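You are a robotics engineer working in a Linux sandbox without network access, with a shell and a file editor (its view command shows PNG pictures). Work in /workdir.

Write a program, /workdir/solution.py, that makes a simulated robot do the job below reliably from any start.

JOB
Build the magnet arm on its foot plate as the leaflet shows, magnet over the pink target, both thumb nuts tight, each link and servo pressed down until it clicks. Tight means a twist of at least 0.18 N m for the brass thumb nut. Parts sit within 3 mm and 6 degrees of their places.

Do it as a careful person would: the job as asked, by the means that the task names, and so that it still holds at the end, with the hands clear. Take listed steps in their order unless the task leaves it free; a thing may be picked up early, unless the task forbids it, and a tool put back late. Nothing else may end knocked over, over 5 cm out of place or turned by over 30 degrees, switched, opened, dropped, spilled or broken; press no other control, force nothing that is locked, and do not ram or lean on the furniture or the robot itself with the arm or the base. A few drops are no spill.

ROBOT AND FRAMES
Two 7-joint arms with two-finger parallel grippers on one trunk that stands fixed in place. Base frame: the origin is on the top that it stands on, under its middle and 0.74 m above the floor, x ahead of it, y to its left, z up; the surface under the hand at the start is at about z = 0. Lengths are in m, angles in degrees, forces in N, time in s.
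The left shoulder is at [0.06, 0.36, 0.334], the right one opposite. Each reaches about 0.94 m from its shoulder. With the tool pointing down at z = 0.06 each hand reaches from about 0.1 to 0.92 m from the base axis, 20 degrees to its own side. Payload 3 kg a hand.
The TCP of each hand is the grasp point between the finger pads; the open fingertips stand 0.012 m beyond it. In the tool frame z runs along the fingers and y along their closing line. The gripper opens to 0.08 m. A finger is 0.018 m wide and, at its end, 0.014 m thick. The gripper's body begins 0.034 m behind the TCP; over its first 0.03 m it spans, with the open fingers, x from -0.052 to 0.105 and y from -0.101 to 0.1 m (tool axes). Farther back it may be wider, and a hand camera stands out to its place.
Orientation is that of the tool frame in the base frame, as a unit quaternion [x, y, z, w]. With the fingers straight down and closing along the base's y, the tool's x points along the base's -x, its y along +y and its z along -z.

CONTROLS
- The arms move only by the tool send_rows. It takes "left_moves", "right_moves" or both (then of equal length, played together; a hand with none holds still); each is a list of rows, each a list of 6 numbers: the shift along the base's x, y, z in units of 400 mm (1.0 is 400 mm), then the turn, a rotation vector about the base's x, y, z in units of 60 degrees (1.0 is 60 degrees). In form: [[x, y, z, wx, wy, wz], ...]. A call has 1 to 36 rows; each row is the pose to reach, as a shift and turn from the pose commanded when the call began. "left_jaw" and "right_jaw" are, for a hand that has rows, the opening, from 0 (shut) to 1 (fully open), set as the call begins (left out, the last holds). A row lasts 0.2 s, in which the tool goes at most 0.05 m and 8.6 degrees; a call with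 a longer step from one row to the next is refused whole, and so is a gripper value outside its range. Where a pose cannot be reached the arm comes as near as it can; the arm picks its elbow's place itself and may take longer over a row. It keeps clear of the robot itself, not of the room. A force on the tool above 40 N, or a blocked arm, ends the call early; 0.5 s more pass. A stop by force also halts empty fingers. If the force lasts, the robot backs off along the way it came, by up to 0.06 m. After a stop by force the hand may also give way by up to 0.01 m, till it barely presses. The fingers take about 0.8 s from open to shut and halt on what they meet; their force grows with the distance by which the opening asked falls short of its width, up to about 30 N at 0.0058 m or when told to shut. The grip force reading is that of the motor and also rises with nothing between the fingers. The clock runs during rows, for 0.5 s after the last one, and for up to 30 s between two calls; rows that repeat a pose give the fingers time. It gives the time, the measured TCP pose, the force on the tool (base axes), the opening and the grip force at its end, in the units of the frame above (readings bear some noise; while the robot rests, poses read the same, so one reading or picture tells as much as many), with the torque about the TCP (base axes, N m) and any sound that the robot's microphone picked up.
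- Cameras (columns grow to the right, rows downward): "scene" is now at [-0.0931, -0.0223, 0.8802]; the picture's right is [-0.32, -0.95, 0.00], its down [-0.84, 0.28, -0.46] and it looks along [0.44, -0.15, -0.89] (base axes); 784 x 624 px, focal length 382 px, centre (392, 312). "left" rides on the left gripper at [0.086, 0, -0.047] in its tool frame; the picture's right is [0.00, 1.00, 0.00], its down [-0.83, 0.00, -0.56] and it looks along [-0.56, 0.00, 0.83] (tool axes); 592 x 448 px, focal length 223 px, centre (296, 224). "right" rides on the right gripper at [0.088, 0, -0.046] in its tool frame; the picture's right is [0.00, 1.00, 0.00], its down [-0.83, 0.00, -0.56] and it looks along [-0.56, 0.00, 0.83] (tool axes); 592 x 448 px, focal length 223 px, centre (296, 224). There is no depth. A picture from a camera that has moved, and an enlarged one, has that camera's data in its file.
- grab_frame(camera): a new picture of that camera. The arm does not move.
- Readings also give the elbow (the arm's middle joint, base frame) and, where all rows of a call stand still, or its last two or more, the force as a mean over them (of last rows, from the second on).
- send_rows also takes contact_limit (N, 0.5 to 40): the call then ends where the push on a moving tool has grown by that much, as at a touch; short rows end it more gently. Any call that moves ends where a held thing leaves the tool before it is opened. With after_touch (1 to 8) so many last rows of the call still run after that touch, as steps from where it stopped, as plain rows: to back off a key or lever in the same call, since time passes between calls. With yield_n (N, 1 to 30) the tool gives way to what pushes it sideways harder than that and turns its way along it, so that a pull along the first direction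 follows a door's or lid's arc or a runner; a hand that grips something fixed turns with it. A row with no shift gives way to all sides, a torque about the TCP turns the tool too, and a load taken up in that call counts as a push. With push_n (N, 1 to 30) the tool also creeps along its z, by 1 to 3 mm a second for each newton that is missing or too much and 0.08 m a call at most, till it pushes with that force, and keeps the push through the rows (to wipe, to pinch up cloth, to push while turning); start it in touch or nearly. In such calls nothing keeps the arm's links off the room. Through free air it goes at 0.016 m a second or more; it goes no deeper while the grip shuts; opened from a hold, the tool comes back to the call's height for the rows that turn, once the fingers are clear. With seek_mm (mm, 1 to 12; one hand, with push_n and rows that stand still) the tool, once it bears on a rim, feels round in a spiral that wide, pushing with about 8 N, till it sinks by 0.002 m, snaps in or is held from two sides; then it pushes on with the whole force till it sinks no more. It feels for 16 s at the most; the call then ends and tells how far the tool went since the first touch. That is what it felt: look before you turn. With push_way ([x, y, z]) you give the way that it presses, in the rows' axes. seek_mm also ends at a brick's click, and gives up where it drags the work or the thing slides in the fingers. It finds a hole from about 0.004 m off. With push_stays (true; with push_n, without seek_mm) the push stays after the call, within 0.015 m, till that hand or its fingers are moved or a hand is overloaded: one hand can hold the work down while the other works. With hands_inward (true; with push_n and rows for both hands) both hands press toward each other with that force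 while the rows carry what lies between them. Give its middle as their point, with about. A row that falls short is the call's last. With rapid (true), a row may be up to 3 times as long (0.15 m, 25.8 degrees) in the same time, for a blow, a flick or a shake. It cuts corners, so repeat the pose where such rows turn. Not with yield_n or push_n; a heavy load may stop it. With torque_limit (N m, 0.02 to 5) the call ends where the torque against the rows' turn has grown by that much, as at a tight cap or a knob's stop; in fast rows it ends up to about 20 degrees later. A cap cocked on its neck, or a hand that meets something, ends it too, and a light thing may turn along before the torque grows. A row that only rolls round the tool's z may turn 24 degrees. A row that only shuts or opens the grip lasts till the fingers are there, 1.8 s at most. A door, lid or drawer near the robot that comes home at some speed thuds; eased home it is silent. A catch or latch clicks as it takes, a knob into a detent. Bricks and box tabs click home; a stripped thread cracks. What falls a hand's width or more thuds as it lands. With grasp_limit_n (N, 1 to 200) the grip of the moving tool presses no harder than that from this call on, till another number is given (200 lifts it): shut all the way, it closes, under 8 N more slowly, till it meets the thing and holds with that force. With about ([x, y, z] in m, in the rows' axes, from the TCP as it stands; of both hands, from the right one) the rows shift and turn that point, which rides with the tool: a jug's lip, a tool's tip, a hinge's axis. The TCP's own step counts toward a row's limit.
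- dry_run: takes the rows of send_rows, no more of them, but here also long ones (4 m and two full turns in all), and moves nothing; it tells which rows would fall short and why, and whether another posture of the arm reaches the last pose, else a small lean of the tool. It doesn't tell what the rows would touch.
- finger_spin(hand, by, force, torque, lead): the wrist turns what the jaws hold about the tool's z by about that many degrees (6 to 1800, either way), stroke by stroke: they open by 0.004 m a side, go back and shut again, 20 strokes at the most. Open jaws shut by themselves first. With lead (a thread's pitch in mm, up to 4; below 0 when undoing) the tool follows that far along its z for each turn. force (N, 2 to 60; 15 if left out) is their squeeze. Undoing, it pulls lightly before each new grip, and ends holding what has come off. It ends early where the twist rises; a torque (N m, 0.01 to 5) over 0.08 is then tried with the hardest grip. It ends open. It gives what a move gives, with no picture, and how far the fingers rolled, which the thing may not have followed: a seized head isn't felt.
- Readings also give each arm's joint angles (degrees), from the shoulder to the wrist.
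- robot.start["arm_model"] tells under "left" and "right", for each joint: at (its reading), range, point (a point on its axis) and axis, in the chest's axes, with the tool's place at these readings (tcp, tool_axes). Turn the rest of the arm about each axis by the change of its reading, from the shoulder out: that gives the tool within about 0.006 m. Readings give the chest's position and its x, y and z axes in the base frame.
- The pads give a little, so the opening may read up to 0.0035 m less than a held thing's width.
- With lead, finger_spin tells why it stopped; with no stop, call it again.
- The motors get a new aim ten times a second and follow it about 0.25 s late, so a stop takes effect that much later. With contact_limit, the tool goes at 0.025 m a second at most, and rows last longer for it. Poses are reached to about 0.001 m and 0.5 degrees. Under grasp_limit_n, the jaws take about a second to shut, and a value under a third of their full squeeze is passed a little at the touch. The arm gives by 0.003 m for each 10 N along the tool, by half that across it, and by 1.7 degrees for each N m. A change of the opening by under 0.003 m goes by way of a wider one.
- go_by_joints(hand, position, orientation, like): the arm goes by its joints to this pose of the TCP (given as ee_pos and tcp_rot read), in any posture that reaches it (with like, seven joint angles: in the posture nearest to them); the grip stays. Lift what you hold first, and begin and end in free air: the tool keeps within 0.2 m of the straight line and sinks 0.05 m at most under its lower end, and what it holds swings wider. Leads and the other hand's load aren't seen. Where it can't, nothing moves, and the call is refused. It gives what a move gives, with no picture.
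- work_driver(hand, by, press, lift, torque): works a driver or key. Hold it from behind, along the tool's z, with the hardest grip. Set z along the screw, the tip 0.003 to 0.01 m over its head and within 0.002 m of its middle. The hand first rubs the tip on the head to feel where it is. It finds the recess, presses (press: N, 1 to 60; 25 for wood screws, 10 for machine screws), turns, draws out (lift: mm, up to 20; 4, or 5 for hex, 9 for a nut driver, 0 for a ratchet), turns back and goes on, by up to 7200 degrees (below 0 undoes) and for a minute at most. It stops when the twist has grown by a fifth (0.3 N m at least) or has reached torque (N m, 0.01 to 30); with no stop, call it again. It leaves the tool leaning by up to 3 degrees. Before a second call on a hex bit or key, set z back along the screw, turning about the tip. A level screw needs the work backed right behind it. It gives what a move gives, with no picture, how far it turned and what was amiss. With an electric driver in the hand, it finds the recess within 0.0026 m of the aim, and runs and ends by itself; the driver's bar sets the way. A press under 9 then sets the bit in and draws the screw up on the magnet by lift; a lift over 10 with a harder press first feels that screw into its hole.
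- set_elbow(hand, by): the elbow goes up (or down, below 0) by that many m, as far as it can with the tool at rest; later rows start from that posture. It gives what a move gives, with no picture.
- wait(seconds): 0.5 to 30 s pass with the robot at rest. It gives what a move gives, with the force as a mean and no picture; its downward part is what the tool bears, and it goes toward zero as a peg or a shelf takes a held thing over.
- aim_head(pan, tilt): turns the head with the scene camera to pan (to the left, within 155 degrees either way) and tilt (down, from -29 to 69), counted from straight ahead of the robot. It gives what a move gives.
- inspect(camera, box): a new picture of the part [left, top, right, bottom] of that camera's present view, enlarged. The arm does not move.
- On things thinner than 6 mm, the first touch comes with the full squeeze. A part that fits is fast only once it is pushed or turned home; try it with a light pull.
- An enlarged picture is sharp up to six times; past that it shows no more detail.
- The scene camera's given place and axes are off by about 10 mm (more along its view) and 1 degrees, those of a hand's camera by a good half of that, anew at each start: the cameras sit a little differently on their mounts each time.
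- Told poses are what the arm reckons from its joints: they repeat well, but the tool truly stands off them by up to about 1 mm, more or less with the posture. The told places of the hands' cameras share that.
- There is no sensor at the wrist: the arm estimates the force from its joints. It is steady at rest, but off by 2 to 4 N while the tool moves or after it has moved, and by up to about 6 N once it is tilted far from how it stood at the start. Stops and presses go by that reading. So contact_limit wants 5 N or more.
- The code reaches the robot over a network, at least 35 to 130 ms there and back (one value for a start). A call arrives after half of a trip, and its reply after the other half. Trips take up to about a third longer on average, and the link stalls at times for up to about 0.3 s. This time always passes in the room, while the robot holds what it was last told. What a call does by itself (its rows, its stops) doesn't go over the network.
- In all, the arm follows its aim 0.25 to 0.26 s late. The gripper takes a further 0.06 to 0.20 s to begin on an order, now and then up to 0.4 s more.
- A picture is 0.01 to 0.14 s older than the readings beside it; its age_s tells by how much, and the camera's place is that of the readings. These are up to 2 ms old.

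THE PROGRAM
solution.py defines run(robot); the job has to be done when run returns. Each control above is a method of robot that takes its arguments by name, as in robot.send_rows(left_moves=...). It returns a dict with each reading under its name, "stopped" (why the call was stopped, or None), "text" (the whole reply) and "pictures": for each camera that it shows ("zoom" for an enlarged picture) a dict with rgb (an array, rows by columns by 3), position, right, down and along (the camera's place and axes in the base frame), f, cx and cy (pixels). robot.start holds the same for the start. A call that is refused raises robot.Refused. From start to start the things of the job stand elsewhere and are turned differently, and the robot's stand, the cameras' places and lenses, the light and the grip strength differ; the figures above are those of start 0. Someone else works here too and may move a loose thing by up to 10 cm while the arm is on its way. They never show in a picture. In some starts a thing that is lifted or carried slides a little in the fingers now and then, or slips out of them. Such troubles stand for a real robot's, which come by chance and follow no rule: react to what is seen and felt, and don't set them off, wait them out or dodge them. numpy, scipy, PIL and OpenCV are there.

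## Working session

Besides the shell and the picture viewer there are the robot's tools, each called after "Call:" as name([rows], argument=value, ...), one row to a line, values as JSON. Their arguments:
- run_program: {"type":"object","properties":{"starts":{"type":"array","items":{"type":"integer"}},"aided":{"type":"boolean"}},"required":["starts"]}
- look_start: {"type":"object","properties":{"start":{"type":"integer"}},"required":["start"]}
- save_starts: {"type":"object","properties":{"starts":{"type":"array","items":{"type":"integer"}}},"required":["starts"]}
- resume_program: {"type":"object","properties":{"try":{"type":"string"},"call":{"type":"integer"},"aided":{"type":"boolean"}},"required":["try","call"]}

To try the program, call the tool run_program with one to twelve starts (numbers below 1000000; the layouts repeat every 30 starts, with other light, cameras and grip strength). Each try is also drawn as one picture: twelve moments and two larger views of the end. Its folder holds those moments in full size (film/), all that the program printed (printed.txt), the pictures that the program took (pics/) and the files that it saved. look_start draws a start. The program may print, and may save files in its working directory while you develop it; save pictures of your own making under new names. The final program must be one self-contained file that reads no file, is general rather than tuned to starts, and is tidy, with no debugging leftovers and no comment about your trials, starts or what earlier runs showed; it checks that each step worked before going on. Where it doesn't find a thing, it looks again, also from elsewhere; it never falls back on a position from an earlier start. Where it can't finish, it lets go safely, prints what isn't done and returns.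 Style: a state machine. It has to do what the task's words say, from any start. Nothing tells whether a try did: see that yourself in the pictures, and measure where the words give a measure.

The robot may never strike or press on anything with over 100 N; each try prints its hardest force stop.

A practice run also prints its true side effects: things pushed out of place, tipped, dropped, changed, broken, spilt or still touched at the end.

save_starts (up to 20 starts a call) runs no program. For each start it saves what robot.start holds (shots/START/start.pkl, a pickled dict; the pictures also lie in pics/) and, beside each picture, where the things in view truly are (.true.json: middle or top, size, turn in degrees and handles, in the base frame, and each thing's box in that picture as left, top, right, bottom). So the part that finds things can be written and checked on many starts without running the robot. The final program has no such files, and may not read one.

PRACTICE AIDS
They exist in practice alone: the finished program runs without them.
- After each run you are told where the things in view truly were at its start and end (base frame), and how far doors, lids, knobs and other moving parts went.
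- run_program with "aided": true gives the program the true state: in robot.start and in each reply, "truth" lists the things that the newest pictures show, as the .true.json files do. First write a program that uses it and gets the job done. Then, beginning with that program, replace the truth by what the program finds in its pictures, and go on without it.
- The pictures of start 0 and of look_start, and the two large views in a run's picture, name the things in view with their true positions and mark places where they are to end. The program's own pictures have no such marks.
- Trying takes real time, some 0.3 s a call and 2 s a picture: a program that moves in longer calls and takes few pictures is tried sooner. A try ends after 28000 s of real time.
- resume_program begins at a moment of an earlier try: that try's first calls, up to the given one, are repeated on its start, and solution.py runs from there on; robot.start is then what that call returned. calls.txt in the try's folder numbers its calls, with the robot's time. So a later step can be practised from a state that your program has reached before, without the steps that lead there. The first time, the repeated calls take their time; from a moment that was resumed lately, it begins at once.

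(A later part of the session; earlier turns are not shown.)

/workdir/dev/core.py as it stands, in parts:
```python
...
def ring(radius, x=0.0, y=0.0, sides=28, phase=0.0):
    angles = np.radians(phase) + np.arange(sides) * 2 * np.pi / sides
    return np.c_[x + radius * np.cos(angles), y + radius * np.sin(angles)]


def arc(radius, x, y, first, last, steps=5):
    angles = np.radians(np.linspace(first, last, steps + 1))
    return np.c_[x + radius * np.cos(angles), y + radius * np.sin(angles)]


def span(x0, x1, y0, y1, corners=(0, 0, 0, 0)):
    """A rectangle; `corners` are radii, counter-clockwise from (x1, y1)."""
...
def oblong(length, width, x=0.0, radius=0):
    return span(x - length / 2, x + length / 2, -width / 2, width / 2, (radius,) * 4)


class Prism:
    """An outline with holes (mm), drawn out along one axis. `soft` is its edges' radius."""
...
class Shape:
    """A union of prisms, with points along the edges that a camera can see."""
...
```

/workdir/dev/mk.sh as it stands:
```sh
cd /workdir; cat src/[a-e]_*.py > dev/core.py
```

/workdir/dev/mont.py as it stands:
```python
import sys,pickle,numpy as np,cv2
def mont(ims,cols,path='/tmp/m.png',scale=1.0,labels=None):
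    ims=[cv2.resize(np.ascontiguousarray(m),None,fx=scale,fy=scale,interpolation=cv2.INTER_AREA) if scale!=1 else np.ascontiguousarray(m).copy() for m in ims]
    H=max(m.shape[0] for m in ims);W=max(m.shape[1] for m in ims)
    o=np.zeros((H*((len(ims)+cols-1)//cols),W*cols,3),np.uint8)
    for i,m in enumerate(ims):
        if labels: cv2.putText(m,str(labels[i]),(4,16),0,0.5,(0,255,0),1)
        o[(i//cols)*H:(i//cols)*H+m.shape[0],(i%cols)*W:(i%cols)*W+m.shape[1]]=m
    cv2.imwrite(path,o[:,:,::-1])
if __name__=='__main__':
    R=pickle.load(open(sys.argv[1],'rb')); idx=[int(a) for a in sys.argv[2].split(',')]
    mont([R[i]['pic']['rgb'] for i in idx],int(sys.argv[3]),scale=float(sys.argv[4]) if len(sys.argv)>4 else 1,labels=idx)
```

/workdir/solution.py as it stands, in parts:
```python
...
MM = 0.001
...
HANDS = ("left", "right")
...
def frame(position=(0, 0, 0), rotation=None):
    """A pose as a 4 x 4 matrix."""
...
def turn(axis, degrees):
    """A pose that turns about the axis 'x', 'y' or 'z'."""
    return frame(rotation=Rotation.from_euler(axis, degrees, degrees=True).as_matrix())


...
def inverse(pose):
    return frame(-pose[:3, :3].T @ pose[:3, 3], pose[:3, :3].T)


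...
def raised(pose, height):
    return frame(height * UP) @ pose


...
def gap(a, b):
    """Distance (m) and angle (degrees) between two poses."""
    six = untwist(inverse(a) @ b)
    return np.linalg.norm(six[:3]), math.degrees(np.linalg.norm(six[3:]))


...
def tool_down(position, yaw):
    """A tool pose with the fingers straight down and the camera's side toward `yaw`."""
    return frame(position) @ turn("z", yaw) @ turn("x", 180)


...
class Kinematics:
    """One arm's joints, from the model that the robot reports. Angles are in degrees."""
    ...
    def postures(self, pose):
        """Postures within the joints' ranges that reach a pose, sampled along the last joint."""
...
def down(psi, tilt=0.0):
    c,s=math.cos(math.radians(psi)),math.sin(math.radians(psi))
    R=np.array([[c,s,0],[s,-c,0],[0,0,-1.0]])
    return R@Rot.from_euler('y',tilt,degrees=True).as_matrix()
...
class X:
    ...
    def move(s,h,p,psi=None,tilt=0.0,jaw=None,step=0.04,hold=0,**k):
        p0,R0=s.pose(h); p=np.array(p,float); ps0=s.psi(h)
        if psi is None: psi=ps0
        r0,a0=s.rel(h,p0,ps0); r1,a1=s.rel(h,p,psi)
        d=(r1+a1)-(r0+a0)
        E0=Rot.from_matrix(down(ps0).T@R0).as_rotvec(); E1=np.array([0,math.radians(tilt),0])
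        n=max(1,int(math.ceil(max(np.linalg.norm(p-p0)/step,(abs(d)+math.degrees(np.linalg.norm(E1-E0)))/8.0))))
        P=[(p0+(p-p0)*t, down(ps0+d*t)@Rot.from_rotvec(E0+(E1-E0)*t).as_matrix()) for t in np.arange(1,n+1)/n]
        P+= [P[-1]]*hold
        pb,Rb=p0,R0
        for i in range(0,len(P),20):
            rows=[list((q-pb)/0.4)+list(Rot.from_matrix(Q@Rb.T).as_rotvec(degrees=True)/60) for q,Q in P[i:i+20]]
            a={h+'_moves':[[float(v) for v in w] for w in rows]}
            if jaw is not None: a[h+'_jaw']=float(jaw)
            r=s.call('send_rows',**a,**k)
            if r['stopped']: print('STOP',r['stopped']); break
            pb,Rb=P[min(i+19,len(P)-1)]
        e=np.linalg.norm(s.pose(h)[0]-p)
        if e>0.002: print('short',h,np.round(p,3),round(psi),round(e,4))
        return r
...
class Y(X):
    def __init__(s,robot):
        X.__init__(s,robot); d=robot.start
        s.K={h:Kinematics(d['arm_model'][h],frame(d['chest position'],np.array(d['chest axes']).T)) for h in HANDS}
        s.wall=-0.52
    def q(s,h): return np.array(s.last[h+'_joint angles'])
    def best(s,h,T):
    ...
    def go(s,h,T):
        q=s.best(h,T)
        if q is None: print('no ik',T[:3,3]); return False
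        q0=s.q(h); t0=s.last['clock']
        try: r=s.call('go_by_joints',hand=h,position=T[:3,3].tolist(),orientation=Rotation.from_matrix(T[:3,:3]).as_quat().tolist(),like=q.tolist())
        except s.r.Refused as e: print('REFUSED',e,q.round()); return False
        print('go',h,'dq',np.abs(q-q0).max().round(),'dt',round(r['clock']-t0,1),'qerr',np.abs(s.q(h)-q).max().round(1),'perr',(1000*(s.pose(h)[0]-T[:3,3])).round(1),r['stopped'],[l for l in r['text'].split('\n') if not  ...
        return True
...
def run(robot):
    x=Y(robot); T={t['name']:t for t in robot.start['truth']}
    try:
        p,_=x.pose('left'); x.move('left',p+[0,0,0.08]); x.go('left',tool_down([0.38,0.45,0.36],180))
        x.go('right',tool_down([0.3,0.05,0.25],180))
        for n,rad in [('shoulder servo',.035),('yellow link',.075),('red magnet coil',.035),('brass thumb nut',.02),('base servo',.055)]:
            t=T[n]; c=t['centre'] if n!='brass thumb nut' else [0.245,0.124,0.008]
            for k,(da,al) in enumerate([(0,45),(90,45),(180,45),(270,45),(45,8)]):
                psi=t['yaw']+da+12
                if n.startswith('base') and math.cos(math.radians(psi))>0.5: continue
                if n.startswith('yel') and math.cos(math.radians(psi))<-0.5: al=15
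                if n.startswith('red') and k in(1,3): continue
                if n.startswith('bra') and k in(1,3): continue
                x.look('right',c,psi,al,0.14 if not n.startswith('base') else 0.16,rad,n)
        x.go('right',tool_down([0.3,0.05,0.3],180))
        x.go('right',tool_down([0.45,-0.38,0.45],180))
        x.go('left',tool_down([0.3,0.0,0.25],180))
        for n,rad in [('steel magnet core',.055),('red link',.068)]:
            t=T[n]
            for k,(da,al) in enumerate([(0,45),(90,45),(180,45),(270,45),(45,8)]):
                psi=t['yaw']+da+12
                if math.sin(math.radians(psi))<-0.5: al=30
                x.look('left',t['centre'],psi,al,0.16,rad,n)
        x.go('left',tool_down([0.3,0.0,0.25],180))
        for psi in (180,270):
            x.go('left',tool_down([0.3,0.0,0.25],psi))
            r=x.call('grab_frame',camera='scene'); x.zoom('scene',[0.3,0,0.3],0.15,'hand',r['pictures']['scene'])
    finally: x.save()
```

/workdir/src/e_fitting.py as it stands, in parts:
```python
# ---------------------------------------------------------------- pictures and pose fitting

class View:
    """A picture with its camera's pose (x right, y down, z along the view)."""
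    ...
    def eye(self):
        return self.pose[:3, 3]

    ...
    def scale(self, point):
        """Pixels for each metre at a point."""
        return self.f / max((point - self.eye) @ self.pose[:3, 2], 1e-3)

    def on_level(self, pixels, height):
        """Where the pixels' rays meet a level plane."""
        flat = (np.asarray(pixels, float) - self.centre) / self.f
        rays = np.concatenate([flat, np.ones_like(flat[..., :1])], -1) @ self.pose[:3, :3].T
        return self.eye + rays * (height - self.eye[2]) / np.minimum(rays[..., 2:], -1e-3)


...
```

```bash
cd /workdir; cat > src/d_parts.py <<'EOF'
# ---------------------------------------------------------------- the kit (sizes in mm)

def notched(x0, x1, top, axle_x, axle_z, corners):
    """A side plate with a slot, open below, for a servo's axle."""
    outline = span(x0, x1, 0, top, (0, 0) + corners)
    slot = np.r_[[[axle_x - 7.4, 0]], arc(7.4, axle_x, axle_z, 180, 0, 10), [[axle_x + 7.4, 0]]]
    return np.r_[outline[:8], slot, outline[8:]]


def joint_servo(length, width, height, axle_z, axle_y, label):
    return Shape(
        Prism("black", oblong(length, width), 0, height, soft=0.9),
        Prism("steel", ring(7, 0, axle_z), -axle_y, axle_y, "y", soft=0.4),
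        Prism("black", ring(2.1, 0, axle_z, 16), -axle_y - 0.1, axle_y + 0.1, "y"),
        Prism("white", span(*label), -length / 2 - 0.1, length / 2 + 0.1, "x"))


PLATE = Shape(
    Prism("wood", span(-72, 172.2, -49.9, 49.9), 0, 12, soft=0.4),
    Prism("pink", ring(24.1, 137.3, sides=48), 12, 12.1, holes=[ring(15.2, 137.3, sides=48)]),
    Prism("pink", ring(6, 137.3), 12, 12.1),
    *[Prism("yellow", ring(6.2, x, sides=6, phase=30), 12, 45.4) for x in (-43, 43)],
    *[Prism("steel", ring(2.5, x, sides=16), 45.4, 57.7, soft=1) for x in (-43, 43)],
    *[Prism("steel", ring(4.3, x, y, 16), 12, 12.7, soft=0.3) for x in (-62.3, 162.4) for y in (-40.1, 40.1)])

WOOD_BLOCK = Shape(Prism("wood", oblong(50, 50), 0, 50, holes=[ring(3.4, sides=16)]))


@dataclass
class Grip:
    """The tool's pose in a part's frame, the width between the pads, and how much less it is liked."""
    pose: np.ndarray
    width: float
    cost: float = 0.0


def grips(x, z, width, yaws, cost=0.0):
    return [Grip(tool_down((x * MM, 0, z * MM), yaw), width * MM, cost) for yaw in yaws]


ALONG, ACROSS, ANY_WAY = (0, 180), (90, 270), range(0, 360, 30)


@dataclass(eq=False)
class Kind:
    """A kind of part. Its frame stands on its foot; `folds` is how often it repeats in a turn (0: round)."""
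    name: str
    folds: int
    shape: Shape
    grips: list


BASE_SERVO = Kind("base servo", 2, Shape(
    Prism("black", oblong(46, 32), 0, 38, soft=0.9),
    Prism("black", oblong(104.2, 22, radius=5.2), 32.5, 36, holes=[ring(2.8, x, sides=20) for x in (-43, 43)]),
    Prism("steel", ring(11.1), 38, 40.1),
    Prism("steel", oblong(14, 8), 40.1, 47, soft=0.8),
), grips(0, 27, 32, ALONG))

NUT = Kind("brass thumb nut", 0, Shape(
    Prism("yellow", ring(12.8), 0, 15.6, holes=[ring(2.75, sides=20)]),
), grips(0, 17.5, 26, ANY_WAY))

TURNTABLE = Kind("grey turntable", 2, Shape(
    Prism("grey", ring(27.5, sides=40), 0, 9, holes=[oblong(14.7, 8.7)]),
    Prism("grey", oblong(42.3, 34.2), 9, 21, holes=[oblong(37.3, 29.3)]),
), grips(0, 22.5, 34.8, ALONG) + grips(0, 14, 55, (-30, 30, 150, 210), cost=3))

SHOULDER_SERVO = Kind("shoulder servo", 2, joint_servo(36, 28, 52, 38, 18.4, (-11.2, 11.2, 20.6, 32)),
                      grips(0, 40, 36, ACROSS) + grips(0, 40, 36.8, ALONG, cost=3))

RED_LINK = Kind("red link", 2, Shape(
    *[Prism("red", notched(-18, 18, 97, 0, 12, (4.2, 4.2)), 14.4 * s, 17.4 * s, "y") for s in (-1, 1)],
    *[Prism("red", oblong(36, 34.8), low, high) for low, high in ((26.3, 30.5), (60.3, 64.3), (94.1, 97))],
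    Prism("red", oblong(36, 34.8), 97, 109, holes=[oblong(30.9, 22.9)], soft=0.6),
), grips(0, 100, 34.8, ALONG) + grips(0, 103, 36, ACROSS, cost=1))

ELBOW_SERVO = Kind("elbow servo", 2, joint_servo(30, 22, 42, 31, 15.5, (-8.1, 8.1, 15.7, 27.1)),
                   grips(0, 31, 30, ACROSS) + grips(0, 31, 31, ALONG, cost=3))

YELLOW_LINK = Kind("yellow link", 1, Shape(
    *[Prism("yellow", notched(-71, 71, 24, -41, 10, (4.8, 0)), 11.4 * s, 14.45 * s, "y") for s in (-1, 1)],
    Prism("yellow", oblong(142, 28.9), 21, 24),
    Prism("yellow", oblong(17.8, 11.8, 57), 24, 35.8, soft=0.7),
), grips(-22, 16, 28.8, [180]) + grips(-22, 16, 28.8, [0], cost=3))

BRACKET = Kind("blue magnet bracket", 1, Shape(
    Prism("blue", span(-34.5, 34.5, -15, 15, (7.9, 0, 0, 7.9)), 0, 12,
          holes=[oblong(18.9, 12.9, -19.5), ring(9.5, 19.5)]),
), grips(-17, 14, 30, ALONG))

COIL = Kind("red magnet coil", 0, Shape(
    Prism("white", ring(8.6), 0, 2.7, soft=0.4),
    Prism("red", ring(8.85), 2.7, 42.2),
    Prism("white", ring(13.65), 42.2, 52.6, holes=[ring(3.2, sides=20)], soft=0.4),
), grips(0, 56, 27, ANY_WAY))

CORE = Kind("steel magnet core", 6, Shape(
    Prism("steel", ring(3, sides=20), 0, 75),
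    Prism("steel", ring(7.55, sides=6, phase=30), 75, 85.8, soft=0.4),
), grips(0, 89, 13, range(30, 390, 60)))

KINDS = (BASE_SERVO, NUT, TURNTABLE, SHOULDER_SERVO, RED_LINK, ELBOW_SERVO, YELLOW_LINK, BRACKET, COIL, CORE)


@dataclass(eq=False)
class Step:
    """A step of the leaflet. The part seats at (x, z) of the part of step `on` after sliding `depth` down."""
    kind: Kind
    on: int
    x: float
    z: float
    depth: float
    finish: str = "set"

    @property
    def seat(self):
        return frame((self.x * MM, 0, self.z * MM))


ON_PLATE = -1
LEAFLET = (
    Step(BASE_SERVO, ON_PLATE, 0, 12.7, 12.5),
    Step(NUT, 0, -43, 36, 9, "tighten"),
    Step(NUT, 0, 43, 36, 9, "tighten"),
    Step(TURNTABLE, 0, 0, 40, 7),
    Step(SHOULDER_SERVO, 3, 0, 9, 12, "click"),
    Step(RED_LINK, 4, 0, 26, 26, "click"),
    Step(ELBOW_SERVO, 5, 0, 97, 12, "click"),
    Step(YELLOW_LINK, 6, 41, 21, 21, "click"),
    Step(BRACKET, 7, 76.5, 24, 12),
    Step(COIL, 8, 19.5, -30.2, 42.2),
    Step(CORE, 9, 0, -22.4, 75),
)


EOF
cat > src/f_rig.py <<'EOF'
# ---------------------------------------------------------------- the robot

class Trouble(Exception):
    """Something did not go as planned; the state machine looks again and decides anew."""


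class Rig:
    """The robot's calls, with its newest readings."""

    def __init__(self, robot):
        self.robot, self.readings = robot, robot.start
        chest = frame(robot.start["chest position"], np.array(robot.start["chest axes"]).T)
        self.arms = {hand: Arm(self, hand, chest) for hand in HANDS}

    def call(self, control, **arguments):
        try:
            reply = getattr(self.robot, control)(**arguments)
        except self.robot.Refused as refusal:
            raise Trouble(f"{control} was refused: {refusal}") from None
        if "clock" in reply:
            self.readings = reply
        return reply

    def picture(self, camera, box=None):
        if box is None:
            return self.call("grab_frame", camera=camera)["pictures"][camera]
        return self.call("inspect", camera=camera, box=[int(round(edge)) for edge in box])["pictures"]["zoom"]


class Arm:
    """One arm with its gripper and camera."""

    def __init__(self, rig, hand, chest):
        self.rig, self.hand = rig, hand
        self.kinematics = Kinematics(rig.readings["arm_model"][hand], chest)
        self.lens = View(rig.readings["pictures"][hand])
        self.mount = inverse(self.pose) @ self.lens.told
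        self.correction = np.eye(4)

    def read(self, name):
        return np.array(self.rig.readings[f"{self.hand}_{name}"])

    @property
    def pose(self):
        return frame(self.read("ee_pos"), Rotation.from_quat(self.read("tcp_rot")).as_matrix())

    @property
    def joints(self):
        return self.read("joint angles")

    @property
    def width(self):
        return float(self.read("grip_width"))

    def rows(self, rows, jaw=None, **options):
        """Sends rows of shifts (m) and rotation vectors (radians) in the base's axes."""
        options[f"{self.hand}_moves"] = (np.array(rows) / np.repeat([0.4, math.pi / 3], 3)).tolist()
        if jaw is not None:
            options[f"{self.hand}_jaw"] = float(np.clip(jaw / 0.08, 0, 1))
        return self.rig.call("send_rows", **options)

    def way_to(self, pose):
        here = self.pose
        return np.r_[pose[:3, 3] - here[:3, 3], Rotation.from_matrix(pose[:3, :3] @ here[:3, :3].T).as_rotvec()]

    def shift(self, way, speed=0.15, hold=0, **options):
        """Goes straight by a shift and turn, then stands still for `hold` rows."""
        way = np.r_[way, 0, 0, 0][:6]
        count = max(1, math.ceil(np.linalg.norm(way[:3]) / (0.2 * speed)), math.ceil(np.linalg.norm(way[3:]) / 0.14))
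        pieces = math.ceil(count / (36 - hold))
        for _ in range(pieces):
            shares = np.r_[np.linspace(0, 1, math.ceil(count / pieces) + 1)[1:], np.ones(hold)]
            reply = self.rows(shares[:, None] * way / pieces, **options)
            if reply["stopped"]:
                break
        return reply

    def glide(self, pose, speed=0.15, **options):
        """Goes straight through free air to a pose."""
        reply = self.shift(self.way_to(pose), speed, **options)
        distance, angle = gap(self.pose, pose)
        if reply["stopped"] or distance > 0.012 or angle > 5:
            raise Trouble(f"the {self.hand} hand did not get through: {reply['stopped']}")

    def settle(self, pose):
        """Trims the tool's pose until the readings agree with it."""
        for _ in range(4):
            distance, angle = gap(self.pose, pose)
            if distance < 0.2 * MM and angle < 0.15:
                break
            self.glide(pose, 0.05, hold=1)

    def swing(self, joints, pose):
        """Goes by the joints to a posture."""
        reply = self.rig.call("go_by_joints", hand=self.hand, position=pose[:3, 3].tolist(), like=joints.tolist(),
                              orientation=Rotation.from_matrix(pose[:3, :3]).as_quat().tolist())
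        if reply["stopped"]:
            raise Trouble(f"the {self.hand} arm was stopped: {reply['stopped']}")

    def jaws(self, width, **options):
        return self.rows([np.zeros(6)], jaw=width, **options)

    def look(self, points=None, margin=0.0):
        """A picture of the hand's camera, enlarged on some points if given."""
        box = None
        if points is not None:
            self.lens.pose = self.pose @ self.mount @ self.correction
            box = self.lens.box_around(points, margin)
        return View(self.rig.picture(self.hand, box), self.correction)


EOF
python3 - <<'EOF'
s=open('/workdir/src/e_fitting.py').read()
s=s.replace('''    def on_level(''','''    def box_around(self, points, margin):
        """The part of this picture, in its own proportions, that shows the points."""
        pixels = np.clip(self.pixels(points), 0, self.size)
        low, high = pixels.min(0), pixels.max(0)
        extent = high - low + 2 * margin * self.scale(np.mean(points, 0))
        half = self.size * np.clip((extent / self.size).max(), 1 / 6, 1) / 2
        middle = np.clip((low + high) / 2, half, self.size - half)
        return np.r_[middle - half, middle + half]

    def on_level(''')
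open('/workdir/src/e_fitting.py','w').write(s)
EOF
sh dev/mk.sh; cat > dev/e3.py <<'EOF'
def extra(r): return [l for l in r['text'].split('\n') if not l.startswith(('left_','right_','chest','head','clock','left j','right j'))]
def run(robot):
    rig=Rig(robot); L,R=rig.arms['left'],rig.arms['right']
    def go(a,T):
        K=a.kinematics; Q=K.postures(T); q=Q[(np.abs(Q[:,2])+np.abs(Q[:,4])+.3*np.abs(Q[:,0])).argmin()]; a.swing(q,T); print(a.hand,a.joints)
    L.glide(raised(L.pose,0.08)); go(L,tool_down([0.42,0.38,0.62],180)); go(R,tool_down([0.42,-0.33,0.62],180))
    rig.picture('scene'); rig.call('aim_head',pan=0,tilt=15); rig.picture('scene'); rig.call('aim_head',pan=60,tilt=25); rig.picture('scene'); rig.call('aim_head',pan=0,tilt=62); rig.picture('scene')
    go(R,tool_down([0.36,-0.0,0.25],0)); rig.picture('right')
    go(R,tool_down([0.3,-0.0,0.14],0)); rig.picture('right')
    go(L,tool_down([0.32,0.3,0.25],180)@turn('y',0)); rig.picture('left')
    go(R,tool_down([0.32,0.02,0.25],-90)); rig.picture('right')
    go(L,tool_down([0.32,0.27,0.2],90)); rig.picture('right'); rig.picture('left')
    # precision of small moves
    T=R.pose
    for d in ([0,0,-.03],[.0003,0,0],[.0003,0,0],[-.0003,0,0],[0,.0005,0],[0,-.0005,0],[0,0,-.01],[0,0,-.01],[0,0,.01]):
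        p=R.pose; r=R.shift(d,0.05); a=R.way_to(p); rig.call('wait',seconds=.5); b=R.way_to(p); print(d,(-a[:3]*1000).round(2),np.degrees(-a[3:]).round(2),(-b[:3]*1000).round(2),R.read('mean force'))
    for i in range(4):
        R.glide(T,0.05,hold=1); print((R.way_to(T)[:3]*1000).round(2),np.degrees(R.way_to(T)[3:]).round(2))
    r=R.jaws(0.0); print(R.width,R.read('gripper_force'),extra(r)); rig.picture('right'); R.jaws(0.03); print(R.width)
EOF
cat src/[a-f]_*.py dev/e3.py > solution.py
```

```text
(no output)
```

Call:
run_program(starts=[3])

```text
start 3: the program ran to its end; ended at 52 s after 46 calls; force stops 0; side effects: none; picture: runs/005_start3/film.png
truly, at the start (base frame, m): base servo middle [0.433, 0.021, 0.024], turned -102.0 degrees; red magnet coil middle [0.355, 0.286, 0.027], turned -167.0 degrees; steel magnet core middle [0.181, -0.16, 0.047], turned 102.0 degrees; brass thumb nut middle [0.245, 0.124, 0.008], turned -5.0 degrees; brass thumb nut middle [0.272, -0.016, 0.008], turned 23.0 degrees; grey turntable middle [0.265, -0.156, 0.011], turned -70.0 degrees; shoulder servo middle [0.178, 0.069, 0.026], turned 122.0 degrees; red link middle [0.29, -0.311, 0.055], turned -151.0 degrees; elbow servo middle [0.347, -0.196, 0.021], turned -21.0 degrees; yellow link middle [0.123, 0.174, 0.018], turned 11.0 degrees; blue magnet bracket middle [0.438, -0.288, 0.006], turned -177.0 degrees; magnet arm leaflet middle [0.587, -0.008, 0.133], turned -86.0 degrees
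truly, at the end (base frame, m): base servo middle [0.433, 0.021, 0.024], turned -102.0 degrees; red magnet coil middle [0.355, 0.286, 0.027], turned -167.0 degrees; steel magnet core middle [0.181, -0.16, 0.047], turned 102.0 degrees; brass thumb nut middle [0.245, 0.124, 0.008], turned -5.0 degrees; brass thumb nut middle [0.272, -0.016, 0.008], turned 23.0 degrees; grey turntable middle [0.265, -0.156, 0.011], turned -70.0 degrees; shoulder servo middle [0.178, 0.069, 0.026], turned 122.0 degrees; red link middle [0.29, -0.311, 0.055], turned -151.0 degrees; elbow servo middle [0.347, -0.196, 0.021], turned -21.0 degrees; yellow link middle [0.123, 0.174, 0.018], turned 11.0 degrees; blue magnet bracket middle [0.438, -0.288, 0.006], turned -177.0 degrees; red thumb nut middle [0.224, 0.491, 0.081], turned -90.0 degrees; black output gear middle [0.224, 0.491, 0.048], turned -90.0 degrees; blue bridge middle [0.224, 0.51, 0.052], turned -90.0 degrees; magnet arm leaflet middle [0.587, -0.008, 0.133], turned -86.0 degrees; drilled wood block middle [0.181, -0.16, 0.025], turned -78.0 degrees
left [  0.4 -28.8  -2.3 104.3  -1.3 104.2  -2. ]
right [  2.9 -28.6   1.1 104.1   0.6 104.3   4.1]
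right [  45.4   -7.2    4.8  140.     0.9   47.1 -130.6]
right [  47.7    1.7    8.6  150.4   -0.5   27.9 -123.4]
left [ 11.5 -49.3   1.6 173.2   1.7  56.3  11.6]
right [ 54.9  -8.5   0.7 141.5   0.   46.9 -34.4]
left [-13.9 -47.6  43.2 173.7  39.6  52.3 -98.4]
[0, 0, -0.03] [ -0.    0.3 -30. ] [-0.16 -0.   -0.  ] [  0.1   0.3 -29.6] [-1.55 -0.7  -0.23]
[0.0003, 0, 0] [-0.  -0.  -0.1] [-0. -0. -0.] [-0.  -0.  -0.1] [-2.11 -0.32 -0.14]
[0.0003, 0, 0] [-0. -0. -0.] [-0. -0. -0.] [-0. -0. -0.] [-1.79 -0.71  0.17]
[-0.0003, 0, 0] [-0. -0. -0.] [ 0.   -0.   -0.08] [-0. -0. -0.] [-1.51 -0.91  0.34]
[0, 0.0005, 0] [0.1 1.1 0.2] [-0. -0. -0.] [-0.   1.   0.1] [-2.6   0.45  0.42]
[0, -0.0005, 0] [-0.  -1.4 -0.2] [-0. -0. -0.] [-0.  -1.3 -0.1] [-1.94  0.89 -0.78]
[0, 0, -0.01] [  0.3   0.6 -10. ] [-0.16 -0.   -0.  ] [  0.3   0.6 -10.1] [-0.27 -0.27 -1.62]
[0, 0, -0.01] [ -0.3   0.2 -10. ] [-0. -0. -0.] [ -0.3  -0.  -10. ] [ 0.68 -0.78 -0.21]
[0, 0, 0.01] [-0.3 -0.   9.3] [-0.    0.    0.08] [-0.2  0.1  9.3] [-1.13 -0.72 -0.53]
[-0.3  0.6 -0.3] [-0.    0.    0.08]
[-0.2 -0.6 -0.4] [-0.    0.    0.08]
[-0.2  0.4 -0.2] [-0.    0.    0.08]
[ 0.1 -0.3  0.1] [-0.    0.    0.08]
0.0 25.2 []
0.0301
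```

```bash
cd /workdir; python3 -c "
import sys,glob; sys.path.insert(0,'dev')
from mont import *
F=sorted(glob.glob('runs/005_start3/pics/*.png'))[3:]
print([f[-13:] for f in F])
mont([cv2.resize(cv2.imread(f)[:,:,::-1],(592,448),interpolation=cv2.INTER_AREA) for f in [F[i] for i in (1,2,3,4,5,7,8,9,10)]],3)"
```

```text
['005_scene.png', '007_scene.png', '009_scene.png', '011_scene.png', '013_right.png', '016_right.png', '/018_left.png', '021_right.png', '023_right.png', '/024_left.png', '053_right.png']
```

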